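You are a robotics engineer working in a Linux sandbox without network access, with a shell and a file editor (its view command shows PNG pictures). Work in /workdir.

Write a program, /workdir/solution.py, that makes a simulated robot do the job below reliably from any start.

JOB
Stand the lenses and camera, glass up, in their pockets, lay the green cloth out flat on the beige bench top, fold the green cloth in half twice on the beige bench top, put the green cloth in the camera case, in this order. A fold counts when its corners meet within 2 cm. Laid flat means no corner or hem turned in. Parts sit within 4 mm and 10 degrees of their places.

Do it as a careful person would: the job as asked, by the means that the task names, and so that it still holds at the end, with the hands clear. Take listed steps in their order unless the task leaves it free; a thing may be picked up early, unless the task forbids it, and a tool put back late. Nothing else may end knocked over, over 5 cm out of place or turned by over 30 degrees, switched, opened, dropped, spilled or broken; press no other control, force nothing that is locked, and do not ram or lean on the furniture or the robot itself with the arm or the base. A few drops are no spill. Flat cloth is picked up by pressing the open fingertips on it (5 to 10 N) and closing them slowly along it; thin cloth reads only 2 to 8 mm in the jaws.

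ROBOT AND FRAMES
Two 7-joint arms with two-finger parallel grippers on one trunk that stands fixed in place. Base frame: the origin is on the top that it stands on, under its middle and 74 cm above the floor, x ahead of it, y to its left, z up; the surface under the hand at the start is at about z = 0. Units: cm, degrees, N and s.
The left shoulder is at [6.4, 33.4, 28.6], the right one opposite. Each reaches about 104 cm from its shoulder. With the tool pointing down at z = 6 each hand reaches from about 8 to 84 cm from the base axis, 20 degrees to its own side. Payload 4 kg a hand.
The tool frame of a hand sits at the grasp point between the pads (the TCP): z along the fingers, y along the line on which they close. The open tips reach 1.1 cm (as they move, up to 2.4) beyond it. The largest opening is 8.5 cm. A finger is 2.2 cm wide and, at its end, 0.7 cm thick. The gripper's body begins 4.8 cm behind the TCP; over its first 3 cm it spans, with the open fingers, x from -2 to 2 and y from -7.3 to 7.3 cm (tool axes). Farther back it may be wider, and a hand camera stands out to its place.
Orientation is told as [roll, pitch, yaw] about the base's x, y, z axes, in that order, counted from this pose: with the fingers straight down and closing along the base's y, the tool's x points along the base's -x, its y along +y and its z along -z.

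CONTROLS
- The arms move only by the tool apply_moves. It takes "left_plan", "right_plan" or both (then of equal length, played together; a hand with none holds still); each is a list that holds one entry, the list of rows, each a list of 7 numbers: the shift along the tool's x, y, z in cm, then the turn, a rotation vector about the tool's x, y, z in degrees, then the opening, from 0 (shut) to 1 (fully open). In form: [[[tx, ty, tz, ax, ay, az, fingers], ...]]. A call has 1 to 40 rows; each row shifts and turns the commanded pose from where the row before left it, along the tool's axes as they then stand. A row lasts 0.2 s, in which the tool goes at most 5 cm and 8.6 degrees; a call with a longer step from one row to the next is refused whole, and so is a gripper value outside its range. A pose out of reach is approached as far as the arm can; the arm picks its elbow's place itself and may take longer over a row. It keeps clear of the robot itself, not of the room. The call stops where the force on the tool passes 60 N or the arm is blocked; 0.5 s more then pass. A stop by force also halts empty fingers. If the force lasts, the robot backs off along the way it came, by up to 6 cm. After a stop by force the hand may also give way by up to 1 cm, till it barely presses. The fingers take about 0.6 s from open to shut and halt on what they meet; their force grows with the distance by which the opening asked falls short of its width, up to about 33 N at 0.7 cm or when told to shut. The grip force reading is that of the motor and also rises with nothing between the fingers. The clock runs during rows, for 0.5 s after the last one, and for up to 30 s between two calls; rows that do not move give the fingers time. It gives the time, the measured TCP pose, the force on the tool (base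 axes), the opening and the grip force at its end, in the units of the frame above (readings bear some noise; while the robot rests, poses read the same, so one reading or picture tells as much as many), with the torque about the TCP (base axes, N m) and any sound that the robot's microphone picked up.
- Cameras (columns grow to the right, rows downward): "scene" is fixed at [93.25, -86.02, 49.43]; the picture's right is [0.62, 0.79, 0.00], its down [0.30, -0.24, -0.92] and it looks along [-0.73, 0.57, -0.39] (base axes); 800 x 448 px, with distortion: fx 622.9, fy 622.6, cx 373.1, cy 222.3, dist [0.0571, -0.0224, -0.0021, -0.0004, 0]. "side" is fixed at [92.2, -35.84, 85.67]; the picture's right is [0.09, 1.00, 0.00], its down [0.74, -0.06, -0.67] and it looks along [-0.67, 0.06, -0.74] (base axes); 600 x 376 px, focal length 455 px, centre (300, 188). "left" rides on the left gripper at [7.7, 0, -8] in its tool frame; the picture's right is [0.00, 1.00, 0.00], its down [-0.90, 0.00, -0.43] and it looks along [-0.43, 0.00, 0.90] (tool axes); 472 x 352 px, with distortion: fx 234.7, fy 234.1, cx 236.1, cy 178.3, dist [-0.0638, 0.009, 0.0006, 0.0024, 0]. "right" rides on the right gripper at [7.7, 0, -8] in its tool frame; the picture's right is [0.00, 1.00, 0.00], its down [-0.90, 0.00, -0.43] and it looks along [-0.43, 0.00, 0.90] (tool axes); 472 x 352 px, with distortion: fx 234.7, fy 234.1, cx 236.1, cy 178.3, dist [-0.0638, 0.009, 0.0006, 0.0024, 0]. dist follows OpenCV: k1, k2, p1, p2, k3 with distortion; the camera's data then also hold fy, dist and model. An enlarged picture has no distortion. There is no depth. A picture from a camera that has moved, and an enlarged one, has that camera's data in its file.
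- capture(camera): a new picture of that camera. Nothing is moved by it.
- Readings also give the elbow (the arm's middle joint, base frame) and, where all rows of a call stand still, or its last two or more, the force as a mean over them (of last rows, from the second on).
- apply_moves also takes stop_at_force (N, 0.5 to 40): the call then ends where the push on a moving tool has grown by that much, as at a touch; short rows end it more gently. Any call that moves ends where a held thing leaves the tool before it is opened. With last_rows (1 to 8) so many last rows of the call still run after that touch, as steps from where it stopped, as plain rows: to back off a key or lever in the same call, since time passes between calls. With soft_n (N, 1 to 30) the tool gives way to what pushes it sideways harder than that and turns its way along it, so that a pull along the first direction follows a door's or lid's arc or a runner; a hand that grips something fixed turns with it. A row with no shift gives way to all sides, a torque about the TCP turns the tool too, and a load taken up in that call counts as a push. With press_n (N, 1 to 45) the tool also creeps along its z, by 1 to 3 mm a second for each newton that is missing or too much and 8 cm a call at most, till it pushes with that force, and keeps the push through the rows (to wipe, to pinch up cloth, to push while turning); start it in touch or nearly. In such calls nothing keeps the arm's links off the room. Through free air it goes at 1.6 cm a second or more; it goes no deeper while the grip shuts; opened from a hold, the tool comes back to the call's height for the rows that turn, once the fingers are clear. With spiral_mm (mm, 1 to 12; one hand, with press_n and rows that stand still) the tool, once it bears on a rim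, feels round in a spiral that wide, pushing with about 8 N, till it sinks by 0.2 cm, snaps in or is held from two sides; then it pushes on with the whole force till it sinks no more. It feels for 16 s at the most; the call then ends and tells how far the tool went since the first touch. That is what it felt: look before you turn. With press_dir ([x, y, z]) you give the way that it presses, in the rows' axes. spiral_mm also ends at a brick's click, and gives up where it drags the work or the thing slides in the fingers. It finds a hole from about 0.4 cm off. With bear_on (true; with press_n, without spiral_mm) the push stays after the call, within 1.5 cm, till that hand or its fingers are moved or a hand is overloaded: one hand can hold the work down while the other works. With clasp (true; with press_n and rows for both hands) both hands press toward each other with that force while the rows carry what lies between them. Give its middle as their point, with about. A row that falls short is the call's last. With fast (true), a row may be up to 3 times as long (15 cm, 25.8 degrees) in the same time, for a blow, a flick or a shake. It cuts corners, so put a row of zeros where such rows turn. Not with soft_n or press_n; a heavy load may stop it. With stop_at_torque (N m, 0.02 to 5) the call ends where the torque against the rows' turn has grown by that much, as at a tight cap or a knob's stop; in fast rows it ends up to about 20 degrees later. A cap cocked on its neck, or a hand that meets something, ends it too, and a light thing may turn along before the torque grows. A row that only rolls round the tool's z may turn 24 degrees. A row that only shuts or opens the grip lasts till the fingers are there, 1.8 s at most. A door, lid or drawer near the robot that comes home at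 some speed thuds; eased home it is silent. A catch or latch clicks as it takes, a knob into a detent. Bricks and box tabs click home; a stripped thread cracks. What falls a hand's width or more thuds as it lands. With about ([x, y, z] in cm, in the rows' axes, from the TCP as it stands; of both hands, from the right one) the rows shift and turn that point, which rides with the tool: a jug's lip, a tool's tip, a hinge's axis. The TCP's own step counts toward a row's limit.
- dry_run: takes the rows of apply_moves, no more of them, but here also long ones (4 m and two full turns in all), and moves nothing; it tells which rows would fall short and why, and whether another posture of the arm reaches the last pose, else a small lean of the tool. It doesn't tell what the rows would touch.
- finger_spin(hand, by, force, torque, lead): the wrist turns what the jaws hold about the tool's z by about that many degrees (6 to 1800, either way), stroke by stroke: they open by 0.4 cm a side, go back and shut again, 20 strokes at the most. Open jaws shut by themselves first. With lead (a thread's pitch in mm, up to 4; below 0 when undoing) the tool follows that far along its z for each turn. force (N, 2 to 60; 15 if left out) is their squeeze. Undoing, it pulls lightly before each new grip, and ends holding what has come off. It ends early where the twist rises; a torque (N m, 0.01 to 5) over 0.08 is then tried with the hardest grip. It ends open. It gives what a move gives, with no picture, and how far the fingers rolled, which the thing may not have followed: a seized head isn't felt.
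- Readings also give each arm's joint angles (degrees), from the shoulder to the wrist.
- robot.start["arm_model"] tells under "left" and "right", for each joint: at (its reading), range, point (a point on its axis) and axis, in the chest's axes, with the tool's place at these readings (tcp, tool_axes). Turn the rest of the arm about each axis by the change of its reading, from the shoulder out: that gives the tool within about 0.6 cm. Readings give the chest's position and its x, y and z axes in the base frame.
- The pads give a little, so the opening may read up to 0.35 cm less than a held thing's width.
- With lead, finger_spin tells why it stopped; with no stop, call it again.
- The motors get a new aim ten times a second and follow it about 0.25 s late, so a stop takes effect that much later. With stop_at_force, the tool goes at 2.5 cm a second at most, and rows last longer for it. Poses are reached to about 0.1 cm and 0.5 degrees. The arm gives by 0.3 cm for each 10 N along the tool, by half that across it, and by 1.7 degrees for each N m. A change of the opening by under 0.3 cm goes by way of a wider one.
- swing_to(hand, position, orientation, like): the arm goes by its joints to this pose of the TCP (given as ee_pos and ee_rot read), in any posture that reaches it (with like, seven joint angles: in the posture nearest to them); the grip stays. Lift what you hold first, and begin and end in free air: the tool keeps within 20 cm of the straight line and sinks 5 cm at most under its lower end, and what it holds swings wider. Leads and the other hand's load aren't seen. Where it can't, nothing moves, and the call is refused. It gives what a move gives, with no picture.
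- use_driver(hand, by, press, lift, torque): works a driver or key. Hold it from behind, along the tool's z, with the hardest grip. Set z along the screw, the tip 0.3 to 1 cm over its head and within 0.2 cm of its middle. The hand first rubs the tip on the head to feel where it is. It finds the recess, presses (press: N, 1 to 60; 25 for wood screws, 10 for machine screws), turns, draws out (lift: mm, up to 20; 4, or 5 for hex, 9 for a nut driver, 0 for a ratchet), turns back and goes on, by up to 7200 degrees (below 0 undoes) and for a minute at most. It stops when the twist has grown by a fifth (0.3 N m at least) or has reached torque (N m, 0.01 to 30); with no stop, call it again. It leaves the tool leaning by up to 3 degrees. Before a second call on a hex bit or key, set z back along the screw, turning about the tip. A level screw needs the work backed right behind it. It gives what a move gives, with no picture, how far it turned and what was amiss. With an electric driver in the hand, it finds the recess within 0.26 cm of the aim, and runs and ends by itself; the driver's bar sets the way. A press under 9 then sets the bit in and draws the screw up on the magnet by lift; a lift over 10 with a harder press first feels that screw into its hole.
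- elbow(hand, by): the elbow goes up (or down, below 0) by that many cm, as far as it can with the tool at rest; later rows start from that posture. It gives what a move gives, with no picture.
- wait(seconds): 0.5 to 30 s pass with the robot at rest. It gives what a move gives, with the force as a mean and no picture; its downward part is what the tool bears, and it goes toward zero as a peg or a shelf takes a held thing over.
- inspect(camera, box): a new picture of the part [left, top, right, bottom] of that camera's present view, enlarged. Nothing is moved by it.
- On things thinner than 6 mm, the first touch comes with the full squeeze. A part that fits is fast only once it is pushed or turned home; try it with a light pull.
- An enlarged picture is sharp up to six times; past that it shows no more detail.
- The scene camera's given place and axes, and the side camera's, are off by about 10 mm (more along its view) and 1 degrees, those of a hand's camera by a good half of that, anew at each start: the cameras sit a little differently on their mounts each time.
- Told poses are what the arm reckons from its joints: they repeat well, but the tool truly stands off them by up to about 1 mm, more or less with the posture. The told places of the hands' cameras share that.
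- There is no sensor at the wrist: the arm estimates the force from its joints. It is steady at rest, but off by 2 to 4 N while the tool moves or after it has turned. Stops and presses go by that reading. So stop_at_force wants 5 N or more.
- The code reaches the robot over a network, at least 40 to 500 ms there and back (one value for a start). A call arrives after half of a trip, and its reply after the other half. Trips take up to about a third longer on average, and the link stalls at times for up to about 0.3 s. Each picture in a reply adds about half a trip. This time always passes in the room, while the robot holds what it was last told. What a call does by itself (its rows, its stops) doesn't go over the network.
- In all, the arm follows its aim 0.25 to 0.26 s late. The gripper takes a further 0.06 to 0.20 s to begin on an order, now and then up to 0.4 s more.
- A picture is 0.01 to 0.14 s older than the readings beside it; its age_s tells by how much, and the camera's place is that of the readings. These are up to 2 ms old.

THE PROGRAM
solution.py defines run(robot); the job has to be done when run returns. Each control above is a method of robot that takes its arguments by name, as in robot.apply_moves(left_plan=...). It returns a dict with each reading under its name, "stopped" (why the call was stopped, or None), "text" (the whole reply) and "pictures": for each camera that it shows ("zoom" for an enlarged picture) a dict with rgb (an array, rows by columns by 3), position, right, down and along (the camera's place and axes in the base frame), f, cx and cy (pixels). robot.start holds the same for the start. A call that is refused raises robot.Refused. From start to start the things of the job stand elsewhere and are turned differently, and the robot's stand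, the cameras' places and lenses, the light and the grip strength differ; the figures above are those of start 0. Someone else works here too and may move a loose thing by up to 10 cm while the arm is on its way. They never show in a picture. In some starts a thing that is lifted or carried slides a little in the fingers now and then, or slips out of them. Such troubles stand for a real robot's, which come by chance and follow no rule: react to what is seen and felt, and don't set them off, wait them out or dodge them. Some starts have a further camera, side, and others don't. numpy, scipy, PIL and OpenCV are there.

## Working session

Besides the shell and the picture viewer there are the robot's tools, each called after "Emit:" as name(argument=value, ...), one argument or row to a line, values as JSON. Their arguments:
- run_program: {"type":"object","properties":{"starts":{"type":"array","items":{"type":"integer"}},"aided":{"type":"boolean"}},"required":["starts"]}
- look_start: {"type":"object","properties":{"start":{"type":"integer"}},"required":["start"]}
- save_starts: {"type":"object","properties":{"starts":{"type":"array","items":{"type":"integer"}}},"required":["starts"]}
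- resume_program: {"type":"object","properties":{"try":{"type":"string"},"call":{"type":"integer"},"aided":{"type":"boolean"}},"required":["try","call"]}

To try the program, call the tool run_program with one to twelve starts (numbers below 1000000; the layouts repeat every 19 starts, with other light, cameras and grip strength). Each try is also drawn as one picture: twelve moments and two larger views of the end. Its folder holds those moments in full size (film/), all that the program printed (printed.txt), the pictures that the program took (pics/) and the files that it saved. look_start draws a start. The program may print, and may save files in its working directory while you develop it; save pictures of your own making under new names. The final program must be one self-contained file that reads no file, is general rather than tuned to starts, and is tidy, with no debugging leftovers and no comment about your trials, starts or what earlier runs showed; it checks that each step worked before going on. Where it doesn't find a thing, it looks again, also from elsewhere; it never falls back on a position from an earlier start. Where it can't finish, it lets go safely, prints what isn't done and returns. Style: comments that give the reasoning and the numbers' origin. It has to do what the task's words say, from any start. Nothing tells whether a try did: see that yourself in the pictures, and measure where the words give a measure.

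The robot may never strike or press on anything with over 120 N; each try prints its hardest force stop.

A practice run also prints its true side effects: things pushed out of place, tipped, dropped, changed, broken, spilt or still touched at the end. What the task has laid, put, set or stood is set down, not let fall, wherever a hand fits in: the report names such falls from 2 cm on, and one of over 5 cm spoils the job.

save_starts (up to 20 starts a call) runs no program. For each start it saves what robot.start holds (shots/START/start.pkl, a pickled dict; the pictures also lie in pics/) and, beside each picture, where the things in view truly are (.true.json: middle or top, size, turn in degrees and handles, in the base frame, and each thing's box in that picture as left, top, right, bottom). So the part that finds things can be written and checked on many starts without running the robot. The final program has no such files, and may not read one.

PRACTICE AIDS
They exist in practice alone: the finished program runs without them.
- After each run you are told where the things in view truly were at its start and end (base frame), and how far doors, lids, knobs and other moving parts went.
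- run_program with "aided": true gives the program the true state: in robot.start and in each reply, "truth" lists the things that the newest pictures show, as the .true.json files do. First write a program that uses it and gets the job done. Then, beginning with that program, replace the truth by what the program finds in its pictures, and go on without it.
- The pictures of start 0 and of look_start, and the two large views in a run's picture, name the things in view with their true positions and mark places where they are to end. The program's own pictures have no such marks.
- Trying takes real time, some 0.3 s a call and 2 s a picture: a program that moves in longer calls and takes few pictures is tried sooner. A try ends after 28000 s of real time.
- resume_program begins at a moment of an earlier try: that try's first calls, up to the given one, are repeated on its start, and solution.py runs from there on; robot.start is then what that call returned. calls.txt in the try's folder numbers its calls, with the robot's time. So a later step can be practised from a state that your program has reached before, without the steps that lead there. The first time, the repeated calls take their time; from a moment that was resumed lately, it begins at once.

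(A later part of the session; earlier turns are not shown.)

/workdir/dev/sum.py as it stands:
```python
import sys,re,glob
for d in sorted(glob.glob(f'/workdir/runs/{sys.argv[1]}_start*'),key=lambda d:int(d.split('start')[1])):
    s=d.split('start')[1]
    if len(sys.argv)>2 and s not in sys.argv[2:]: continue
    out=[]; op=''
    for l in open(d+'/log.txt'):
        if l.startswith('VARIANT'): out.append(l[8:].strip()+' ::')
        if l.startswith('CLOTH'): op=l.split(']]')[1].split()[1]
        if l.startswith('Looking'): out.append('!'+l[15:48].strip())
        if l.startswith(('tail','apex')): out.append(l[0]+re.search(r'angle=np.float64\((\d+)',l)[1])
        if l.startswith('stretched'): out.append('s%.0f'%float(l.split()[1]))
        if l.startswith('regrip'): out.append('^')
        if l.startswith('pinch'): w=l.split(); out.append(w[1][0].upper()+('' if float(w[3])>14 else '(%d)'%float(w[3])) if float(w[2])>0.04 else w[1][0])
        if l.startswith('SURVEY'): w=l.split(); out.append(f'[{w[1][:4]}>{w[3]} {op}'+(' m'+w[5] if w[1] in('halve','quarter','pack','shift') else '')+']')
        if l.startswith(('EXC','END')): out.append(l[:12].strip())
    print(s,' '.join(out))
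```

```bash
cd /workdir/dev; cat u15.py; python3 u15.py 017 018 019; cat u19.py
```

```text
import sys,glob,re,numpy as np
np.set_printoptions(precision=1,suppress=True,linewidth=220,sign=' ',floatmode='fixed')
for run in sys.argv[1:]:
  for d in sorted(glob.glob(f'/workdir/runs/{run}_start*'),key=lambda d:int(d.split('start')[1])):
    s=d.split('start')[1]; order=None; P={}; hang=''
    for l in open(d+'/log.txt'):
        if l.startswith('CLOTH'): k=np.array(eval(l[6:l.index(']]')+2]))
        if l.startswith('pinch'): P[l.split()[1][0]]=np.array([float(x) for x in l[l.index('[')+1:l.index(']')].split()]); P['w'+l.split()[1][0]]=l.split()[2]
        if l.startswith('HELD') and order is not None:
            a,b=np.array(eval(l[l.index('['):])); u=(b-a)/np.linalg.norm(b-a); q=k[order]-(a+b)/2; al=q@u; ac=np.linalg.norm(q-np.outer(al,u),axis=1)
            hang='hang len %s al %s'%(ac,al-np.array([-1,1,1,-1])*17.55)
        if l.startswith('SURVEY'):
            w=l.split(); c=np.array(eval(l[l.rindex('[['):]))
            if w[3]=='1': order=[np.linalg.norm(k[:,:2]-q,axis=1).argmin() for q in c]; C=c; how=w[1][:3]
            if w[1]=='halve':
                u=c[1]-c[0]; u/=np.linalg.norm(u); M=np.array([u,[-u[1],u[0]]]).T; q=k[order,:2]@M
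                U=C[1]+C[2]-C[0]-C[3]; U/=np.linalg.norm(U); V=np.array([-U[1],U[0]])
                off=np.array([(P['l'][:2]-(C[0]+C[3])/2)@V,(P['r'][:2]-(C[1]+C[2])/2)@V])
                print(s,how,'shear',np.array([(C[3]-C[0])@U,(C[2]-C[1])@U]),'pinchoff',off,hang,'| F-N L',q[3]-q[0],'R',q[2]-q[1],w[5],'sides',np.linalg.norm(c-np.roll(c,-1,0),axis=1))
52 sha shear [-0.9  0.4] pinchoff [-0.0  0.2]  | F-N L [ 0.4 -0.0] R [ 0.4  0.2] 0.4 sides [ 35.3  17.6  35.9  16.3]
56 lay shear [-0.8  0.1] pinchoff [-0.1  0.1]  | F-N L [-0.1 -0.1] R [-0.6  0.2] 0.8 sides [ 34.1  17.8  36.1  17.8]
57 lay shear [-0.7 -0.1] pinchoff [-0.2  0.1]  | F-N L [-0.6 -0.6] R [-1.2  0.2] 1.3 sides [ 34.9  18.0  36.0  17.6]
58 sha shear [-0.2  0.5] pinchoff [ 0.0 -0.0]  | F-N L [ 0.3  0.4] R [ 0.5 -0.0] 0.8 sides [ 35.5  18.1  36.2  17.9]
59 sha shear [ 0.6  0.0] pinchoff [ 0.1 -0.1]  | F-N L [ 0.3  0.3] R [ 0.5  0.3] 0.5 sides [ 35.5  17.5  35.7  17.6]
60 sha shear [-0.2  1.0] pinchoff [ 0.2 -0.1]  | F-N L [ 0.8  0.1] R [ 1.1 -0.0] 1.1 sides [ 34.5  17.8  36.5  17.8]
61 sha shear [ 1.0  0.7] pinchoff [ 0.3 -0.2]  | F-N L [ 0.4  0.3] R [ 0.6  0.1] 0.6 sides [ 35.0  17.7  36.0  18.1]
63 sha shear [ 0.3  0.9] pinchoff [ 0.2 -0.2] hang len [ 16.1  16.3  16.4  15.5] al [ 0.6 -0.4  0.3  0.4] | F-N L [ 0.4 -0.1] R [ 0.3  0.4] 0.6 sides [ 35.5  18.3  36.1  18.0]
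63 sha shear [ 0.3  0.7] pinchoff [ 0.2 -0.3] hang len [ 15.6  16.4  15.9  15.2] al [ 0.6 -0.1 -0.6 -0.4] | F-N L [ 0.1 -0.2] R [-0.2 -0.1] 0.5 sides [ 35.4  17.9  35.9  17.7]
64 lay shear [-0.8  0.2] pinchoff [ 0.0  0.0] hang len [ 17.6  16.2  16.1  16.9] al [ 0.8 -0.2  1.3  1.7] | F-N L [ 1.1 -0.2] R [ 0.8  0.1] 1.2 sides [ 34.7  17.9  36.1  17.8]
65 lay shear [ 0.3  0.4] pinchoff [ 0.1  0.1] hang len [ 16.5  15.7  16.1  15.2] al [-0.0 -0.3 -0.3  1.4] | F-N L [ 1.7 -0.8] R [-0.6 -0.0] 1.9 sides [ 35.6  17.9  36.1  17.8]
66 lay shear [-0.4 -0.0] pinchoff [-0.0  0.0] hang len [ 16.3  16.0  16.3  15.7] al [ 0.2 -0.3 -0.8 -0.2] | F-N L [ 0.0 -0.1] R [-0.4  0.4] 0.6 sides [ 36.0  18.1  36.1  17.7]
66 lay shear [ 0.4  0.8] pinchoff [ 0.2 -0.1] hang len [ 16.4  16.3  16.3  15.3] al [-0.2 -0.8 -0.0  0.2] | F-N L [ 0.5 -0.4] R [ 0.2  0.2] 1.0 sides [ 35.7  18.1  36.2  17.9]
67 lay shear [-1.0 -0.4] pinchoff [-0.2  0.1] hang len [ 15.7  16.0  16.4  15.2] al [ 0.4  0.1 -1.0  0.2] | F-N L [ 0.7 -0.7] R [-1.3  0.4] 1.6 sides [ 35.2  17.9  36.0  17.8]
67 lay shear [-0.9 -0.4] pinchoff [-0.2  0.1] hang len [ 16.1  16.1  16.3  15.2] al [ 1.0  0.1 -0.9 -0.6] | F-N L [-0.7 -0.3] R [-1.1  0.6] 1.2 sides [ 35.3  17.8  36.3  17.7]
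68 sha shear [ 0.1  0.3] pinchoff [ 0.1 -0.1] hang len [ 16.2  16.1  16.4  15.6] al [ 0.0 -1.0 -0.1 -0.3] | F-N L [ 0.2  0.3] R [ 0.2  0.1] 0.5 sides [ 35.2  17.7  36.2  17.7]
68 lay shear [-0.5  0.1] pinchoff [-0.0  0.1] hang len [ 16.0  15.9  16.3  15.4] al [ 1.2  0.3 -0.8 -0.5] | F-N L [-1.1 -0.1] R [-1.1  0.1] 1.5 sides [ 35.1  17.9  35.9  17.8]
69 lay shear [-0.9 -0.0] pinchoff [-0.1  0.2] hang len [ 15.7  16.1  16.1  15.9] al [ 0.5  0.2 -1.1 -0.7] | F-N L [-0.4  0.1] R [-1.4  0.0] 1.4 sides [ 35.6  18.1  35.9  17.8]
70 lay shear [-0.1  0.4] pinchoff [ 0.0 -0.0] hang len [ 16.2  16.0  16.1  14.8] al [ 0.4 -0.9  0.1  0.7] | F-N L [ 0.5 -0.3] R [ 0.7  0.3] 0.9 sides [ 35.4  17.8  36.1  17.7]
70 lay shear [-0.9  0.6] pinchoff [ 0.0  0.1] hang len [ 16.3  16.1  16.1  14.5] al [-0.3 -0.5 -0.4  0.4] | F-N L [ 1.3 -1.0] R [-0.3 -0.0] 1.8 sides [ 35.7  18.0  36.0  18.0]
71 lay shear [-0.5 -0.1] pinchoff [-0.0  0.1] hang len [ 16.5  16.4  16.1  15.7] al [ 0.6  0.5 -1.3 -0.2] | F-N L [ 0.4 -0.3] R [-1.5 -0.0] 1.9 sides [ 35.5  18.1  36.2  17.9]
71 lay shear [-0.7 -0.5] pinchoff [-0.2  0.3] hang len [ 16.2  16.4  15.9  15.6] al [ 0.7  0.1 -1.3 -0.1] | F-N L [-0.6 -0.3] R [-1.8 -0.2] 2.2 sides [ 35.1  16.7  36.2  18.0]
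72 sha shear [ 0.2  1.4] pinchoff [ 0.2 -0.1] hang len [ 16.2  15.8  16.0  15.1] al [-0.1 -1.2 -0.5 -0.1] | F-N L [ 0.1 -0.2] R [ 0.0  0.0] 1.1 sides [ 35.7  18.2  36.1  17.5]
73 sha shear [ 0.2  0.7] pinchoff [ 0.3 -0.0] hang len [ 16.2  16.1  16.2  15.5] al [ 0.1 -0.5 -0.5 -0.4] | F-N L [-0.1 -0.2] R [-0.2  0.4] 0.6 sides [ 35.6  18.2  36.0  17.9]
73 lay shear [ 0.7  1.6] pinchoff [ 0.3 -0.4] hang len [ 16.5  15.0  16.1  15.1] al [ 0.6 -1.0 -0.2  0.1] | F-N L [ 0.1 -1.1] R [-0.6  1.6] 1.8 sides [ 36.2  17.4  36.0  17.7]
62 lay shear [-0.9 -0.5] pinchoff [-0.2  0.2]  | F-N L [-0.3 -0.3] R [-1.6  0.3] 1.7 sides [ 35.5  18.1  35.9  18.0]
65 lay shear [ 0.2  0.7] pinchoff [ 0.1 -0.1]  | F-N L [ 0.3  0.0] R [ 0.2  0.3] 0.4 sides [ 35.6  18.1  36.0  17.6]
74 lay shear [-1.5 -0.8] pinchoff [-0.4  0.4]  | F-N L [-0.2 -0.3] R [-2.3 -0.6] 2.6 sides [ 35.4  18.0  36.5  17.7]
75 lay shear [-1.1 -0.4] pinchoff [-0.2  0.2]  | F-N L [-0.4 -0.2] R [-2.1 -0.1] 2.3 sides [ 35.6  17.6  36.2  17.6]
76 lay shear [-0.4  0.1] pinchoff [-0.1  0.0]  | F-N L [-0.0 -0.2] R [-1.4 -0.4] 1.7 sides [ 35.6  18.0  36.3  17.6]
77 sha shear [ 0.0  1.3] pinchoff [ 0.2 -0.2]  | F-N L [ 0.3 -0.3] R [-0.1  0.4] 0.4 sides [ 35.5  18.0  36.0  16.0]
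78 lay shear [-0.3  1.0] pinchoff [ 0.1 -0.1]  | F-N L [ 1.5 -0.9] R [ 0.4 -0.2] 1.7 sides [ 35.7  17.7  36.0  17.7]
79 sha shear [ 0.4  0.9] pinchoff [ 0.3 -0.1]  | F-N L [ 0.2  0.2] R [ 1.0  0.8] 1.3 sides [ 35.7  17.9  36.3  17.9]
80 lay shear [-0.4  0.3] pinchoff [-0.0  0.1]  | F-N L [-0.3 -0.0] R [-1.7 -0.3] 1.8 sides [ 35.5  18.0  36.2  17.7]
82 lay shear [-1.1 -0.3] pinchoff [-0.2  0.3]  | F-N L [ 0.4  2.4] R [-1.4 -0.4] 2.6 sides [ 36.2  17.9  36.0  18.0]
83 lay shear [-0.2 -0.1] pinchoff [-0.1  0.1]  | F-N L [ 1.3 -0.4] R [ 0.2  0.2] 1.4 sides [ 35.8  17.7  35.9  17.6]
85 sha shear [ 0.1  0.2] pinchoff [ 0.0  0.0]  | F-N L [ 0.6 -0.1] R [ 0.6  0.4] 0.7 sides [ 35.4  18.0  35.9  17.8]
# crops of each SURVEY view of the given starts
from dv import *
import re
ims=[]; keys=sys.argv[2].split(',')
for s in sys.argv[3:]:
    d=f'/workdir/runs/{sys.argv[1]}_start{s}'; V=views(d.split('/')[-1])
    for l in open(d+'/log.txt'):
        m=re.match(r'\s+view (\d+)',l)
        if m: n=int(m[1])
        if l.startswith('CLOTH'): k=np.array(eval(l[6:l.index(']]')+2])); op=l.split(']]')[1].split()[1]
        if l.startswith('SURVEY') and l.split()[1][:3] in keys:
            v=V[n]; im=v.rgb[:,:,::-1].copy(); r=cloth_rim(v); lo,hi=r.min(0),r.max(0); h=(hi-lo).max()/2+8; c=(lo+hi)/2; S=310/(2*h)
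            im=cv2.warpAffine(im,np.array([[S,0,155-S*c[0]],[0,S,155-S*c[1]]]),(310,310),flags=cv2.INTER_CUBIC)
            im=np.clip(im*(150/np.median(im[130:180,130:180,1])),0,255).astype(np.uint8)
            dots(im,(v.pixels(k)-c)*S+155,(0,0,255),r=2)
            w=l.split(); cv2.putText(im,f'{s} {w[1][:4]}>{w[3]} {op}',(70,160),0,.6,(0,0,0),2); ims.append(im)
mont(ims,'/workdir/dev/m.png',5,310,310)
```

```bash
cd /workdir/dev; python3 sum.py 018; python3 sum.py 019; python3 u14.py 018 quarter | head -90
```

```text
62 
63 [heap>0 0.22] R t83 t85 l l l l !the fingers get no hold of the cl [shak>0 0.19] R t106 t95 t98 L s39 a108 R s31 [shak>1 0.98] L R [halv>2 0.51 m0.6] ^ L R [quar>3 0.27 m3.2] 2.0 :: L R ^ R R R [pack>0 0.27 m6.0] ^ ^ R t103 L s30 a100 r R s29 [shak>0 0.82] ^ R t92 L s39 a109 r R s31 [shak>1 0.98] L R [halv>2 0.51 m0.5] L R [quar>3 0.26 m3.7] 2.5 :: L R [pack>0 0.27 m6.0] ^ R t107 t106 ^ L s39 a112 R s31 [shak>0 0.84]
64 [heap>0 0.26] ^ R t95 t93 L s39 a108 ^ R s30 [shak>0 0.91] ^ l R ^ L [lay_>0 0.9] ^ L R [lay_>1 0.98] L R [halv>2 0.5 m1.2] ^ ^ L R [quar>3 0.25 m2.1] 2.0 :: ^ L R ^ R R ^ R [pack>0 0.27 m11.2] R t85 t88 L s39 a111 R s31 !stopped in row 20 (left hand): th [shak>0 0.59] ^ r r r r !the fingers get no hold of the cl !the cloth isn't to be seen. !the cloth isn't to be seen. !the cloth isn't to be seen. !the cloth isn't to be seen. !the cloth isn't to be seen. !the cloth isn't to be seen. !the cloth isn't to be seen. !the cloth isn't to be seen. !the cloth isn't to be seen. !the cloth isn't to be seen. !the cloth isn't to be seen. !the cloth isn't to be seen. !the cloth isn't to be seen. !the cloth isn't to be seen. !the cloth isn't to be seen. !the cloth isn't to be seen. !the cloth isn't to be seen. !the cloth isn't to be seen. !the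 cloth isn't to be seen. !the cloth isn't to be seen. !the cloth isn't to be seen. !the cloth isn't to be seen.
65 !stopped in row 12 (left hand): th !stopped in row 8 (right hand): th !the left hand fell short of its a !stopped in row 5 (left hand): the !the right hand fell short of its [heap>0 0.24] ^ R t80 t79 l l ^ l ^ l !the fingers get no hold of the cl [shak>0 0.18] ^ R t128 t99 t97 l ^ l l l !the fingers get no hold of the cl [shak>0 0.19] R t94 t87 t86 l ^ l ^ l l !the fingers get no hold of the cl [shak>0 0.18] ^ R t105 L s39 a101 R s31 [shak>0 0.88] ^ R t125 L s39 a96 r r R s29 [shak>0 0.92] ^ ^ L R [lay_>1 0.99] ^ L R [halv>2 0.51 m1.9] ^ ^ L R [quar>3 0.25 m1.8] 2.0 :: ^ L R [pack>0 0.26 m3.4] R !stopped in row 24 (right hand): t !the left hand fell short of its a !the left hand fell short of its a !the left hand fell short of its a !the left hand fell short of its a !the left hand fell short of its a !the left hand fell short of its a !the left hand fell short of its a !the left hand fell short of its a !the left hand fell short of its a !the left hand fell short of its a !the left hand fell short of its a !the left hand fell short of its a !the left hand fell short of its a !the left hand fell short of its a !the left hand fell short of its a !the left hand fell short of its a
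66 [heap>0 0.28] R t95 t94 l ^ l ^ L s39 a110 R s31 [shak>0 0.94] L R [lay_>1 1.0] L R [halv>2 0.51 m0.6] ^ L R [quar>3 0.26 m1.7] 2.0 :: L R ^ R ^ R ^ R [pack>0 0.26 m11.0] ^ R t94 l L !stopped in row 24 (left hand): th [shak>0 0.2] R t102 t103 ^ L s39 a107 !the lowest point wasn't the next [shak>0 0.22] ^ R t113 t113 ^ L s39 a162 !the lowest point wasn't the next [shak>0 0.3] R t71 t69 ^ L s39 a108 R s31 [shak>0 0.92] l R L [lay_>0 0.88] ^ ^ L R [lay_>1 0.98] ^ L R [halv>2 0.51 m1.0] ^ ^ L R [quar>0 0.27 m3.1]
67 [heap>0 0.24] R t49 t61 ^ ^ L s39 a106 ^ R s31 [shak>0 0.89] L r R [lay_>1 0.97] L R [halv>2 0.51 m1.6] ^ ^ L R ^ L [quar>3 0.26 m2.2] 2.5 :: ^ ^ ^ L R [pack>4 0.27 m2.4] R t102 L s39 a107 R s31 [shak>0 0.92] ^ ^ l R l L [lay_>1 0.99] L R [halv>2 0.51 m1.2] ^ L R [quar>3 0.26 m3.9] 2.0 :: ^ L R [pack>0 0.26 m4.2] ^ ^ R !the cloth has slipped out. [shak>0 0.41] R t104 L !stopped in row 16 (left hand): th [shak>0 0.16] ^ ^ R t91 L s39 a116 R s31 [shak>0 0.94]
68 !the black lens isn't where it was [heap>0 0.24] R t56 t59 L s39 a97 R s31 [shak>1 0.98] L R [halv>2 0.51 m0.5] ^ L R [quar>3 0.26 m2.8] 2.5 :: ^ L R ^ R ^ R ^ R [pack>0 0.27 m10.9] R t105 ^ L s34 a106 !the lowest point wasn't the next [shak>0 0.26] R t107 t106 ^ l ^ l ^ l ^ L !stopped in row 19 (left hand): th [shak>0 0.3] R t110 t106 L s39 a76 !the lowest point wasn't the next [shak>0 0.27] ^ R t120 t114 ^ L s39 a102 R s31 [shak>0 0.93] ^ ^ L R [lay_>1 0.98] L R [halv>2 0.51 m1.5] ^ L R [quar>3 0.25 m2.0] 2.0 :: ^ L R R ^ R [pack>0 0.25 m2.2]
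69 [heap>0 0.22] R t59 L s39 a108 R s31 [shak>0 0.94] L R [lay_>1 0.99] L R [halv>2 0.51 m1.4] ^ ^ ^ L R [quar>3 0.26 m2.0] 2.0 :: ^ ^ L R ^ L R ^ ^ L R ^ ^ L R [pack>0 0.29 m7.6] ^ R t112 L !stopped in row 11 (left hand): th [shak>0 0.23] R t118 L !stopped in row 18 (left hand): th [shak>0 0.19] ^ R t60 t49 t51 ^ L s39 a100 R s31 [shak>0 0.5] r R !the cloth has slipped out. !the cloth isn't to be seen. !the cloth isn't to be seen. !the cloth isn't to be seen. !the cloth isn't to be seen. !the cloth isn't to be seen. !the cloth isn't to be seen. !the cloth isn't to be seen. !the cloth isn't to be seen. !the cloth isn't to be seen. !the cloth isn't to be seen. !the cloth isn't to be seen. !the cloth isn't to be seen. !the cloth isn't to be seen. !the cloth isn't to be seen. !the cloth isn't to be seen. !the cloth isn't to be seen. !the cloth isn't to be seen. !the cloth isn't to be seen. !the cloth isn't to be seen. [shak>0 0.39] !the cloth can't be got at. [shak>0 0.39] !the cloth can't be got at.
70 [heap>0 0.2] ^ R t75 ^ L s39 a114 ^ R s31 [shak>0 0.98] ^ L R !the cloth has slipped out. [lay_>0 0.98] ^ ^ L R [lay_>1 0.98] L R [halv>2 0.51 m0.9] ^ ^ L R [quar>3 0.26 m3.4] 2.0 :: ^ L R [pack>4 0.27 m2.4] R t121 L s39 a99 ^ r ^ r R s31 [shak>0 0.92] ^ ^ L R [lay_>1 0.97] ^ L R [halv>2 0.51 m1.8] ^ ^ L R L [quar>3 0.25 m1.9] 2.5 :: ^ L R ^ R ^ R ^ R [pack>0 0.28 m7.8] ^ r R t116 L s33 a112 R s31 [shak>0 0.89] ^ L R [lay_>0 0.96]
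71 !stopped in row 7 (right hand): th !stopped in row 6 (left hand): the !the left hand fell short of its a !stopped in row 8 (left hand): the !the right hand fell short of its [heap>0 0.24] ^ R t94 t92 L s39 a108 ^ R s31 [shak>0 0.84] l R l l l !the fingers get no hold of the cl [lay_>0 0.82] ^ ^ L R [lay_>1 0.98] L R [halv>2 0.51 m1.9] ^ ^ L R [quar>3 0.26 m2.4] 2.5 :: ^ ^ L R R ^ R ^ R [pack>0 0.28 m15.2] ^ R t85 L !the cloth has slipped out. [shak>0 0.24] R t107 ^ L s39 a99 !the lowest point wasn't the next [shak>0 0.39] R t107 L s39 a123 R s31 [shak>0 0.97] ^ ^ L R [lay_>1 0.99] L R [halv>2 0.5 m2.2] L R [quar>3 0.26 m2.0] 2.0 :: ^ ^ L R ^ R R R [pack>4 0.26 m1.6]
72 [heap>0 0.24] R t97 t96 l l l ^ l !the fingers get no hold of the cl [shak>0 0.19] r R t96 t101 L s39 a137 !the lowest point wasn't the next [shak>0 0.44] r ^ R t102 L s39 a111 R s26 [shak>0 0.77] R t110 L s27 a129 !the lowest point wasn't the next [shak>0 0.26] R t92 ^ L s39 a129 !the lowest point wasn't the next [shak>0 0.42] R t79 L s39 a97 !the lowest point wasn't the next [shak>0 0.47] R t100 l l L s39 a108 R s31 [shak>1 0.98] L R [halv>2 0.51 m1.1] L R [quar>3 0.27 m3.4] 2.5 :: ^ ^ L R ^ ^ R ^ ^ R ^ R [pack>0 0.28 m11.0]
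73 [heap>0 0.23] ^ R t93 l L s39 a126 !the lowest point wasn't the next [shak>0 0.49] ^ R t101 L s39 a101 r R s31 [shak>1 0.98] L R [halv>2 0.51 m0.6] ^ ^ L R [quar>3 0.26 m2.2] 2.0 :: ^ ^ L R ^ R ^ ^ R ^ R [pack>0 0.29 m16.0] R t100 L s31 a111 r r R s30 [shak>0 0.92] ^ L R [lay_>1 0.97] ^ L R [halv>2 0.5 m1.8] ^ ^ L R [quar>3 0.26 m3.1] 2.5 :: ^ ^ L R R ^ R ^ R [pack>4 0.28 m3.5] R t97 L s39 a103 r R s31 [shak>0 0.98]
62 [heap>0 0.19] R t97 L ^ L s39 a101 R s29 [shak>0 0.75] R t77 L s38 a111 R s30 [shak>0 0.93] l R L [lay_>1 0.97] L R [halv>2 0.51 m1.7] 3.3 :: R L [quar>0 0.26 m11.7]
65 !the blue camera isn't where it wa [heap>0 0.24] R t90 t87 L s39 a110 R s31 [shak>0 0.87] ^ L R [lay_>0 0.89] l R ^ l ^ L [lay_>1 0.99] L R [halv>2 0.51 m0.4] 2.4 :: ^ R ^ L [quar>0 0.29 m15.2] ^ R t90 ^ L s39 a116 R s29 [shak>0 0.82]
74 [heap>0 0.24] ^ R t94 L s39 a110 R s31 [shak>0 0.94] ^ ^ ^ L r ^ R [lay_>1 0.97] L R [halv>2 0.51 m2.6] 2.4 :: ^ ^ R ^ L [quar>0 0.28 m15.8] ^ R t113 L !stopped in row 13 (left hand): th [shak>0 0.17]
75 [heap>0 0.25] R t87 t93 L L s39 a109 R s30 [shak>0 0.92] l R L [lay_>1 0.97] L R [halv>2 0.51 m2.3] 3.3 :: R ^ L [quar>3 0.27 m3.2] 2.8 :: ^ ^ L R [pack>4 0.26 m1.9] ^ R(3) t113 L s39 !the cloth has slipped out. [shak>0 0.3]
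76 [heap>0 0.27] R t95 L s39 a110 R s31 [shak>0 0.99] ^ ^ L r ^ L R !the left hand fell short of its a [lay_>0 0.97] L R [lay_>1 0.98] L R [halv>2 0.51 m1.7] 2.4 :: R L [quar>3 0.26 m5.2] 3.4 :: ^ ^ L R [pack>0 0.26 m3.6] R t103 L s39 a113 R s31 [shak>0 0.91]
77 [heap>0 0.23] R t93 t95 l ^ l ^ l l !the fingers get no firm hold of t [shak>0 0.27] R t121 t95 t95 ^ L s39 a110 ^ R s30 [shak>0 0.48] R t48 ^ L s39 a106 ^ R s30 [shak>1 0.97] L R [halv>2 0.5 m0.4] 3.3 :: r L !the cloth has slipped out. [quar>0 0.15 m10.4] ^ R t101 L s39 a109 ^ R s31 [shak>0 0.92]
78 [heap>0 0.25] R t77 t80 L s39 a96 R s31 [shak>0 0.93] l r L r R [lay_>0 0.98] L R [lay_>1 0.98] ^ L R [halv>2 0.51 m1.7] 2.4 :: R L [quar>3 0.27 m3.1] 2.8 :: ^ ^ ^ L R ^ L [pack>4 0.26 m2.3]
79 [heap>0 0.22] ^ R t94 L s39 a110 R s31 [shak>1 0.98] L R [halv>2 0.51 m1.3] 3.3 :: R ^ L [quar>3 0.27 m3.0] 2.8 :: ^ L R [pack>4 0.26 m2.7] R t126 L s39 a100 R s31 [shak>0 0.99]
80 [heap>0 0.22] R t97 l L s39 a106 R s31 [shak>0 0.98] L r R R [lay_>1 0.98] L R [halv>2 0.51 m1.8] 2.4 :: R L [quar>3 0.24 m2.7] 3.4 :: ^ ^ L R [pack>4 0.25 m2.0] R t100 L s39 a117 R s31 [shak>0 0.86]
82 [heap>0 0.22] R t93 t94 l l L s39 a109 R s30 [shak>0 0.89] l R L [lay_>1 0.97] L R [halv>2 0.5 m2.6] 2.4 :: R ^ L [quar>0 0.28 m10.9] R t83 ^ L s39 a109 R s31 [shak>0 0.84]
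83 [heap>0 0.26] R t95 L s39 a111 R s31 [shak>0 0.86] ^ L R [lay_>0 0.89] ^ L R [lay_>1 0.98] L R [halv>2 0.51 m1.4] 3.3 :: ^ R ^ L [quar>3 0.26 m3.3] 2.8 :: ^ ^ L R [pack>4 0.25 m2.3]
85 [heap>0 0.28] R t95 t94 l l L s39 a112 R s31 [shak>1 0.97] L R [halv>2 0.51 m0.7] 3.3 :: R ^ L [quar>0 0.28 m9.2] ^ ^ R t102 ^ ^ L s39 a135 !the lowest point wasn't the next [shak>0 0.66] R t66 L s38 a99 R s30 [shak>0 0.78]
63 halve top-bottom L [ 0.4 -0.1] R [ 0.3  0.4] {'r': '0.28', 'l': '0.4'}
      pinch len [ 14.4  14.8  14.5  14.8] along [ 1.8  1.9  2.7  2.9]
      hang  len [ 14.8  16.2  14.6  14.8] along [ 1.7  1.1  2.2  2.6]
      hang  len [ 14.8  16.2  14.3  14.8] along [ 1.8  1.3  2.5  3.0]
      laid  len [ 17.7  18.8  16.3  16.7] along [-1.8 -2.5 -0.7 -0.3] -> 3.2
63 halve top-bottom L [ 0.1 -0.2] R [-0.2 -0.1] {'r': '0.28', 'l': '0.28'}
      pinch len [ 14.6  14.8  16.0  15.8] along [ 1.8  1.8  0.1 -0.0]
      hang  len [ 14.8  15.1  17.3  14.8] along [ 2.3  1.4 -3.5 -2.1]
      hang  len [ 14.8  15.1  17.5  14.6] along [ 2.2  1.4 -1.8 -0.4]
      laid  len [ 16.2  16.4  18.3  15.3] along [ 0.9  0.6 -2.0  0.3] -> 3.7
64 halve top-bottom L [ 1.1 -0.2] R [ 0.8  0.1] {'r': '0.31', 'l': '0.28'}
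      pinch len [ 14.3  15.8  13.8  14.3] along [ 1.7  1.9  2.3  2.6]
      hang  len [ 13.4  14.9  14.8  15.1] along [ 2.3  3.3  2.2  2.7]
      hang  len [ 13.5  14.9  14.8  15.0] along [ 2.3  3.4  2.3  2.7]
      laid  len [ 17.3  18.4  16.5  16.8] along [-0.9 -0.4 -0.3 -0.0] -> 2.1
65 halve top-bottom L [ 1.7 -0.8] R [-0.6 -0.0] {'r': '0.29', 'l': '0.43'}
      pinch len [ 12.7  14.4  14.8  14.0] along [ 2.0  2.8  2.4  2.5]
      hang  len [ 13.0  14.9  14.7  14.0] along [ 1.8  2.8  2.4  2.7]
      hang  len [ 13.1  15.1  14.8  14.1] along [ 1.7  2.7  2.2  2.6]
      laid  len [ 16.4  17.7  17.2  16.4] along [-1.5 -0.3 -0.3 -0.3] -> 1.8
66 halve top-bottom L [ 0.0 -0.1] R [-0.4  0.4] {'r': '0.27', 'l': '0.27'}
      pinch len [ 14.5  14.5  14.8  14.1] along [ 2.8  2.8  2.2  2.7]
      hang  len [ 14.5  14.9  15.1  13.8] along [ 3.2  2.8  2.4  3.3]
      hang  len [ 14.5  15.0  15.2  13.8] along [ 3.2  2.9  2.5  3.3]
      laid  len [ 17.7  17.9  17.9  16.5] along [-0.4 -0.4 -1.2 -0.2] -> 1.7
66 halve top-bottom L [ 0.5 -0.4] R [ 0.2  0.2] {'r': '0.27', 'l': '0.27'}
      pinch len [ 14.6  15.4  14.4  14.7] along [ 1.7  1.9  2.3  2.6]
      hang  len [ 14.9  16.5  14.4  14.6] along [ 1.6  1.3  2.2  2.8]
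      hang  len [ 14.9  16.5  14.5  14.6] along [ 1.6  1.3  2.3  2.8]
      laid  len [ 17.9  19.3  16.5  16.6] along [-0.9 -1.3  0.1  0.3] -> 3.1
67 halve top-bottom L [ 0.7 -0.7] R [-1.3  0.4] {'r': '0.27', 'l': '0.27'}
      pinch len [ 13.6  14.2  14.9  13.5] along [ 2.5  3.2  2.3  2.6]
      hang  len [ 14.0  15.2  16.3  14.0] along [ 2.4  1.8  0.8  1.9]
      hang  len [ 14.0  15.2  16.2  13.9] along [ 2.3  1.8  0.9  2.2]
      laid  len [ 16.9  17.9  18.2  16.6] along [-0.7 -0.3 -1.7 -0.8] -> 2.2
67 halve top-bottom L [-0.7 -0.3] R [-1.1  0.6] {'r': '0.27', 'l': '0.27'}
      pinch len [ 14.7  13.9  13.9  12.8] along [ 2.2  2.5  3.3  3.6]
      hang  len [ 14.8  14.7  16.5  14.2] along [ 2.3  1.7 -2.2  1.3]
      hang  len [ 14.8  14.6  17.3  14.0] along [ 2.3  1.6 -0.4  2.6]
      laid  len [ 17.5  17.4  18.9  15.8] along [-0.6 -0.8 -2.4 -0.1] -> 3.9
68 halve top-bottom L [ 0.2  0.3] R [ 0.2  0.1] {'r': '0.25', 'l': '0.29'}
      pinch len [ 14.4  14.5  14.3  14.5] along [ 3.0  2.8  2.7  2.7]
      hang  len [ 14.4  16.4  14.7  14.8] along [ 2.7  1.4  2.2  2.8]
      hang  len [ 14.1  16.4  14.4  14.8] along [ 3.1  1.4  2.7  2.9]
      laid  len [ 18.0  19.0  16.6  16.7] along [-0.3 -1.3  0.0  0.2] -> 2.8
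68 halve top-bottom L [-1.1 -0.1] R [-1.1  0.1] {'r': '0.29', 'l': '0.25'}
      pinch len [ 14.3  13.9  15.2  14.1] along [ 2.1  2.3  2.1  2.2]
      hang  len [ 14.7  14.4  16.5  14.4] along [ 2.4  2.1  1.2  2.2]
      hang  len [ 14.6  14.3  16.4  14.3] along [ 2.5  2.3  1.4  2.4]
      laid  len [ 17.4  17.4  18.4  16.6] along [-0.8 -0.8 -1.6 -0.8] -> 2.0
69 halve top-bottom L [-0.4  0.1] R [-1.4  0.0] {'r': '0.28', 'l': '0.28'}
      pinch len [ 14.9  14.9  15.4  13.9] along [ 2.4  2.3  1.8  1.8]
      hang  len [ 15.0  15.2  16.4  14.0] along [ 2.4  1.6  0.3  1.5]
      hang  len [ 15.0  15.0  16.2  13.9] along [ 2.6  1.6  0.8  1.9]
      laid  len [ 17.8  17.8  18.0  16.3] along [-0.5 -0.6 -2.1 -1.1] -> 2.0
70 halve top-bottom L [ 0.5 -0.3] R [ 0.7  0.3] {'r': '0.29', 'l': '0.29'}
      pinch len [ 14.1  15.1  14.0  14.7] along [ 2.1  2.2  2.3  2.6]
      hang  len [ 14.4  16.3  14.3  15.0] along [ 1.6  1.2  1.9  2.6]
      hang  len [ 14.5  16.4  14.4  15.0] along [ 1.6  1.2  2.0  2.7]
      laid  len [ 17.4  19.1  16.1  16.8] along [-1.1 -1.8 -0.2  0.2] -> 3.4
70 halve top-bottom L [ 1.3 -1.0] R [-0.3 -0.0] {'r': '0.35', 'l': '0.35'}
      pinch len [ 13.4  14.7  14.4  14.0] along [ 0.6  1.7  1.6  1.5]
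      hang  len [ 13.4  15.0  14.9  14.2] along [ 0.9  1.9  0.8  1.0]
      hang  len [ 13.7  15.1  15.0  14.3] along [ 0.8  1.8  0.8  1.4]
      laid  len [ 16.4  17.4  16.5  15.8] along [-1.7 -0.4 -0.7 -0.5] -> 1.9
71 halve top-bottom L [ 0.4 -0.3] R [-1.5 -0.0] {'r': '0.25', 'l': '0.28'}
      pinch len [ 13.9  14.7  15.6  13.7] along [ 2.1  2.2  1.8  2.1]
      hang  len [ 14.5  15.1  16.6  14.1] along [ 2.7  2.1  1.0  1.6]
      hang  len [ 14.4  15.1  16.6  14.1] along [ 2.7  2.1  0.9  1.8]
      laid  len [ 17.1  17.7  18.6  16.8] along [-0.4 -0.5 -1.8 -1.0] -> 2.4
71 halve top-bottom L [-0.6 -0.3] R [-1.8 -0.2] {'r': '0.28', 'l': '0.28'}
      pinch len [ 14.6  14.2  15.7  13.6] along [ 2.0  2.2  2.0  1.8]
      hang  len [ 14.8  14.9  16.7  14.3] along [ 2.4  1.8  1.0  1.3]
      hang  len [ 14.8  14.9  16.7  14.3] along [ 2.5  1.9  1.0  1.2]
      laid  len [ 17.4  17.3  18.6  16.7] along [-0.4 -0.4 -1.5 -0.8] -> 2.0
72 halve top-bottom L [ 0.1 -0.2] R [ 0.0  0.0] {'r': '0.28', 'l': '0.28'}
      pinch len [ 14.6  15.0  14.4  14.3] along [ 2.0  1.9  2.1  2.3]
      hang  len [ 15.1  16.4  14.4  14.4] along [ 1.6  0.7  1.5  2.3]
      hang  len [ 15.0  16.3  14.3  14.3] along [ 1.6  0.7  1.9  2.5]
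      laid  len [ 17.9  18.9  15.9  16.3] along [-1.1 -1.8 -0.4  0.2] -> 3.4
73 halve top-bottom L [-0.1 -0.2] R [-0.2  0.4] {'r': '0.28', 'l': '0.28'}
      pinch len [ 14.7  14.6  14.4  13.5] along [ 2.3  2.5  2.1  2.6]
      hang  len [ 14.6  14.8  15.9  14.6] along [ 2.6  2.8  0.8  2.3]
      hang  len [ 14.6  14.7  15.9  14.7] along [ 2.7  2.8  0.8  2.4]
      laid  len [ 17.7  17.7  18.4  17.0] along [-0.4 -0.3 -2.2 -0.5] -> 2.2
73 halve top-bottom L [ 0.1 -1.1] R [-0.6  1.6] {'r': '0.28', 'l': '0.25'}
      pinch len [ 14.4  14.6  15.1  14.1] along [ 1.4  2.5  1.3  2.8]
      hang  len [ 15.0  15.3  15.0  14.1] along [ 0.6  1.2  1.0  2.9]
      hang  len [ 15.0  15.4  15.0  14.2] along [ 0.4  1.1  1.2  2.9]
      laid  len [ 17.6  17.8  17.2  16.0] along [-2.0 -1.1 -1.6  0.2] -> 3.1
```

```bash
cd /workdir/dev; python3 u14.py 019 pack; cat mock.py; grep -B3 -A1 stretched ../runs/019_start79/log.txt | cut -c1-260; grep -B3 -A1 stretched ../runs/019_start62/log.txt | cut -c1-260
```

```text
75 laid  len [ 18.4  18.4  18.0  15.4] along [ 0.1 -0.2 -2.4 -0.9] -> 3.2 {'r': '0.23', 'l': '0.23'}
      hang  len [ 16.2  16.8  16.6  16.0] along [ 2.0  1.3 -0.1  0.4]
      hang  len [ 16.1  16.8  16.6  16.0] along [ 2.0  1.3 -0.1  0.3]
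      laid  len [ 17.9  18.1  17.8  17.8] along [-0.3 -0.6 -2.2 -1.9] -> 1.9
76 laid  len [ 18.6  19.0  17.2  14.8] along [-1.7 -2.8 -0.5  0.2] -> 5.2 {'r': '0.33', 'l': '0.29'}
      hang  len [ 15.6  15.9  15.2  14.3] along [-0.3 -1.0  1.5  1.7]
      hang  len [ 15.6  15.9  15.3  14.3] along [-0.3 -1.0  1.7  1.7]
      laid  len [ 18.0  18.4  16.6  16.1] along [-1.6 -2.1  0.4  0.7] -> 3.6
78 laid  len [ 17.1  18.2  15.8  16.1] along [-1.4 -0.1  0.6  1.5] -> 3.1 {'r': '0.3', 'l': '0.3'}
      hang  len [ 15.3  16.4  15.7  16.4] along [-0.3  1.4  2.1  2.0]
      hang  len [ 15.3  16.5  15.7  16.4] along [-0.3  1.5  2.2  1.9]
      laid  len [ 17.0  17.8  16.6  17.3] along [-1.3  0.2  0.8  1.0] -> 2.3
79 laid  len [ 17.9  18.3  16.1  16.1] along [-0.8 -1.2 -0.4  0.8] -> 3.0 {'r': '0.23', 'l': '0.29'}
      hang  len [ 16.3  16.2  15.5  15.8] along [ 1.2  1.4  1.1  2.9]
      hang  len [ 16.3  16.4  15.6  15.8] along [ 1.2  1.3  1.0  2.9]
      laid  len [ 17.8  17.5  16.4  16.5] along [-0.5 -0.3  0.0  1.6] -> 2.7
80 laid  len [ 17.8  17.3  18.0  15.6] along [-1.1 -1.2 -2.0 -0.9] -> 2.7 {'r': '0.28', 'l': '0.28'}
      hang  len [ 14.2  14.3  16.5  14.5] along [ 1.2  1.1 -0.5  1.1]
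      hang  len [ 14.1  14.2  16.3  14.4] along [ 1.3  1.1 -0.6  1.0]
      laid  len [ 17.4  17.2  18.5  17.0] along [-0.3 -0.8 -1.7 -0.7] -> 2.0
83 laid  len [ 16.8  18.7  16.0  16.1] along [-0.8 -0.8  0.4  0.8] -> 3.3 {'r': '0.27', 'l': '0.27'}
      hang  len [ 13.8  16.3  15.7  15.7] along [ 1.6  2.0  2.0  3.0]
      hang  len [ 13.8  16.4  15.8  15.7] along [ 1.8  2.0  2.0  3.0]
      laid  len [ 15.7  17.8  17.0  16.8] along [-0.0  0.3  0.2  0.8] -> 2.3
# kinematic stand-in: checks that the cloth code runs, and its strain / clearance along every row
import sys,os; os.chdir('/tmp')
src=open('/workdir/solution.py').read(); exec(compile(src,'solution.py','exec'))
import builtins; P=builtins.print
CY=float(sys.argv[1]); LAY=int(sys.argv[2]); layout=lambda:LAY
def log(*a):
    if str(a[0]).startswith(('EXC','Look','VARI','END','SURV','The','Not','All')) or len(sys.argv)>3: P(*a[:4] if a[0]=='SURVEY' else a)
print=log
class R:
    class Refused(Exception): pass
    def __init__(s):
        s.p={'left':(np.array([33,41,36.]),tool_axes(190)),'right':(np.array([33,-54,36.]),tool_axes(140))}; s.w={h:8.5 for h in HANDS}
        pic=dict(rgb=np.zeros((352,472,3),np.uint8),f=235,cx=236,cy=176); s.pics={'left':pic,'right':pic,'zoom':pic}; s.start=s.st(); s.n=0
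    def st(s):
        d=dict(stopped=None,text='',clock=0,pictures=s.pics)
        for h in HANDS: d.update({h+'_ee_pos':s.p[h][0],h+'_ee_rot':Rotation.from_matrix(s.p[h][1]@DOWN).as_euler('xyz',degrees=True),h+'_width':max(s.w[h],.25),h+'_force':np.zeros(3),h+'_elbow':[0,0,99],h+'_gripper_force':30})
        return d
    def capture(s,**k): return s.st()
    inspect=capture
    def apply_moves(s,**k):
        n=len(next(v for a,v in k.items() if a.endswith('plan'))[0]); worst={h:0 for h in HANDS}; gap=99; room=99; s.n+=1; q={}
        for i in range(n):
            for h in HANDS:
                if h+'_plan' in k:
                    r=np.array(k[h+'_plan'][0][i]); p,a=s.p[h]; assert length(r[:3])<=5 and length(r[3:6])<=8.6,r
                    s.p[h]=p+a@r[:3],a@turn(r[3:6],length(r[3:6])); s.w[h]=r[6]*8.5
                    if strain(h,*s.p[h])>worst[h]: worst[h]=strain(h,*s.p[h]); q[h]=(s.p[h][0].round(),np.round(posture(h,*s.p[h])) if worst[h]<9 else None)
                    room=min(room,REL.room(posed(hand_skin(round(s.w[h],1)),s.p[h]),0.2))
            gap=min(gap,clearance(*[arm_balls(h,*s.p[h],s.w[h]) for h in HANDS]))
        for h in HANDS:
            if h+'_plan' in k and s.w[h]==0 and abs(sum(r[5] for r in k[h+'_plan'][0]))>60: P('  roll',s.n,h,round(sum(r[5] for r in k[h+'_plan'][0])))
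        if max(worst.values())>1.02 or gap<2 or room<-0.1:
            import traceback
            P('  !',s.n,[f.name for f in traceback.extract_stack()[3:-4]][-4:],{h:(round(w,2),*q[h]) for h,w in worst.items() if w>1.02},'gap %.1f room %.1f'%(gap,room))
        return s.st()
Rig.look=_look
def gb(self):
    global REL
    self.case=Case(36.5,CY,0); self.parts={n:self.seat(n) for n in SHAPES}; REL=self.relief()
Scene.get_bearings=gb; Scene.check_pockets=Scene.measure_case=lambda s,h:s.travel(h,viewpoint(h,s.case.strip().mean(0),27,15,180)); Stowing.run=lambda s:None
front_edge=lambda *a:57.5
Outline.shift_in=lambda *a:np.zeros(3)
class FV:
    size=np.array([9999,9999])
    def on_plane(s,r,z): return np.c_[r-200,np.zeros(len(r))]
def poly(c):
    c=np.array(c,float)[:,:2]; return Outline(FV(),np.vstack([np.linspace(a,b,int(length(b-a)*10),endpoint=False) for a,b in zip(c,np.roll(c,-1,0))])+200)
S=dict(n=0,poly=[(15,CY-70),(30,CY-72),(40,CY-60),(22,CY-56)])
_rel=Fingers.release
def rel(self,hands,*a,**k):
    hands=list(hands); l,r=self.tip('left'),self.tip('right'); u=unit(at_height(r-l,0)); w=np.cross(UP,u); S['n']+=1; n=S['n']; m=(l+r)/2
    if len(hands)==1 and n>1: m=r; u=heading(-90); w=heading(0)
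    W,D=(35.1,31) if n==2 else (35.1,35.1) if n<4 else (35.1,17.4) if n==4 else (17.4,17.2)
    S['poly']=[l,r,l+20*u+27*w] if n==1 else [m+a*W/2*u+(b*D-1.6)*w for a,b in ((-1,0),(1,0),(1,1),(-1,1))]
    _rel(self,hands,*a,**k)
Fingers.release=rel
_see=Folding.see; cloth_rim=lambda v:None
def see(self,hand,m,d):
    _see(self,hand,m,d)
    if hand=='left': t=self.fingers.tip('right'); return poly([t,t+(21,4,0),t+(27,12,0),t+(18,15,0)])
    return poly(S['poly'])
Folding.see=see
zoom=lambda *a,**k:None
cl=lambda:dict(own_corners=np.zeros((4,3)))
Folding.ROUNDS=6
run(R())
pinch left 0.16 40.3 [ 45.84 -21.55   0.79]
   #50 120s/277 apply l [ 61.4  -18.14  37.13] F[ 2.  1. -3.] w0.16 g41 el[30. 14. 58.] r [ 62.18 -46.18  37.37] F[-2. -9. -3.] w0.23 g16 el[ 35. -33.  59.] 
   #51 126s/302 apply r [ 62.11 -58.69  37.35] F[-1.  3.  1.] w0.23 g16 el[ 35. -41.  58.] 
stretched 39.02640162583374
   #52 131s/326 apply l [ 22.18 -19.03   4.25] F[ 4.  1. -0.] w0.16 g40 el[18.  4. 56.] r [ 22.24 -57.99   4.14] F[-0.  2.  0.] w0.23 g16 el[ 24. -46.  64.] 
--
pinch right 0.16 40.9 [ 43.23 -37.55   1.02]
   #64 157s/421 apply l [ 61.36 -18.15  39.2 ] F[ 1.  1. -2.] w0.16 g40 el[29. 15. 59.] r [ 62.27 -47.09  39.4 ] F[-1.  4.  0.] w0.16 g41 el[ 33. -36.  61.] 
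   #65 159s/428 apply r [ 62.08 -50.75  39.51] F[1. 3. 0.] w0.16 g41 el[ 32. -38.  61.] 
stretched 30.8227487411938
   #66 165s/454 apply l [ 22.18 -18.85   4.39] F[ 3. -2. -0.] w0.16 g41 el[20.  4. 56.] r [ 22.32 -50.61   4.21] F[2. 2. 1.] w0.16 g40 el[ 24. -46.  64.] 
--
pinch left 0.2 40.6 [ 38.44 -20.87   0.76]
   #176 399s/1375 apply l [ 61.39 -18.37  37.15] F[ 2.  2. -2.] w0.20 g41 el[29. 13. 57.] r [ 62.11 -41.48  37.52] F[ 0. -3. -1.] w0.16 g41 el[ 33. -32.  61.] 
   #177 407s/1417 apply r [ 62.02 -58.84  37.4 ] F[ 0.  3. -1.] w0.16 g41 el[ 34. -42.  59.] 
stretched 38.95575146502326
   #178 412s/1445 apply l [ 22.13 -18.93   4.44] F[ 4.  1. -1.] w0.20 g41 el[17.  4. 57.] r [ 22.27 -58.27   4.19] F[0. 2. 1.] w0.16 g41 el[ 22. -48.  64.] 
--
pinch right 0.16 41.7 [ 42.56 -41.74   1.01]
   #189 438s/1564 apply l [ 61.52 -18.09  39.01] F[ 1.  1. -2.] w0.20 g41 el[29. 15. 58.] r [ 62.18 -49.76  39.39] F[1. 2. 1.] w0.16 g41 el[ 34. -38.  60.] 
   #190 439s/1569 apply r [ 62.22 -50.94  39.32] F[ 1.  0. -0.] w0.16 g41 el[ 32. -38.  61.] 
stretched 31.278263681721445
   #191 445s/1598 apply l [ 22.16 -18.76   4.32] F[ 4.  1. -1.] w0.20 g42 el[19.  4. 56.] r [ 22.49 -50.56   4.21] F[1. 2. 2.] w0.16 g41 el[ 25. -45.  64.] 
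pinch left 0.16 41.4 [ 49.13 -34.18   1.25]
   #138 276s/482 apply l [ 61.62 -25.52  36.99] F[2. 0. 5.] w0.12 g40 el[29. 10. 56.] r [ 62.45 -54.15  37.41] F[ 2. -1. -1.] w0.16 g43 el[ 33. -44.  59.] 
   #139 282s/506 apply r [ 62.09 -66.47  37.35] F[-1.  0. -0.] w0.16 g43 el[ 30. -48.  60.] 
stretched 39.413729815514394
   #140 288s/538 apply l [ 22.4  -25.74   4.13] F[4. 2. 6.] w0.12 g41 el[15.  4. 58.] r [ 22.8  -65.92   4.02] F[-0.  1.  1.] w0.16 g43 el[ 15. -55.  63.] 
--
pinch right 0.16 43.0 [ 43.38 -44.02   0.86]
   #151 313s/642 apply l [ 61.54 -25.39  39.03] F[2. 2. 3.] w0.16 g41 el[29. 12. 57.] r [ 62.31 -53.68  39.4 ] F[-2.  3.  0.] w0.16 g43 el[ 31. -44.  60.] 
   #152 315s/654 apply r [ 62.52 -56.82  39.43] F[ 0.  4. -0.] w0.16 g43 el[ 31. -45.  60.] stopped in row 10 (right hand): the force on the tool changed by as much as was asked; the commanded pose now 
stretched 28.686491237734046
   #153 322s/686 apply l [ 22.55 -25.61   4.18] F[ 2. -7.  4.] w0.16 g41 el[17.  5. 58.] r [ 22.41 -56.44   4.12] F[ 1.  7. -1.] w0.16 g43 el[ 17. -51.  65.] 
--
   #178 388s/939 apply l [ 61.56 -25.47  37.01] F[4. 2. 4.] w0.20 g43 el[28.  9. 56.] r [ 62.53 -43.71  37.42] F[ 1. -2. -0.] w0.16 g43 el[ 32. -40.  61.] 
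   #179 396s/976 apply r [ 62.14 -63.33  37.44] F[2. 2. 0.] w0.16 g42 el[ 29. -48.  60.] 
   #180 398s/983 apply r [ 62.28 -65.9   37.41] F[-0.  7. -0.] w0.16 g43 el[ 29. -49.  60.] 
stretched 38.359469169348294
   #181 404s/1018 apply l [ 22.69 -25.69   4.04] F[ 2. -6.  5.] w0.20 g43 el[12.  3. 58.] r [ 22.38 -65.59   4.1 ] F[ 0.  6. -1.] w0.16 g43 el[ 13. -56.  63.] 
--
pinch right 0.16 43.6 [ 39.83 -46.88   1.02]
   #192 430s/1129 apply l [ 61.43 -25.46  39.19] F[3. 1. 2.] w0.20 g43 el[27. 10. 57.] r [ 62.6  -53.12  39.25] F[-2.  1. -1.] w0.16 g43 el[ 31. -44.  60.] 
   #193 432s/1140 apply r [ 62.26 -57.62  39.7 ] F[0. 4. 0.] w0.16 g43 el[ 31. -46.  60.] stopped in row 11 (right hand): the force on the tool changed by as much as was asked; the commanded pose now 
stretched 29.742555869640668
   #194 439s/1171 apply l [ 22.47 -25.66   4.14] F[ 2. -2.  5.] w0.20 g43 el[12.  3. 58.] r [ 22.48 -57.14   4.21] F[0. 4. 1.] w0.16 g43 el[ 15. -52.  65.] 
```

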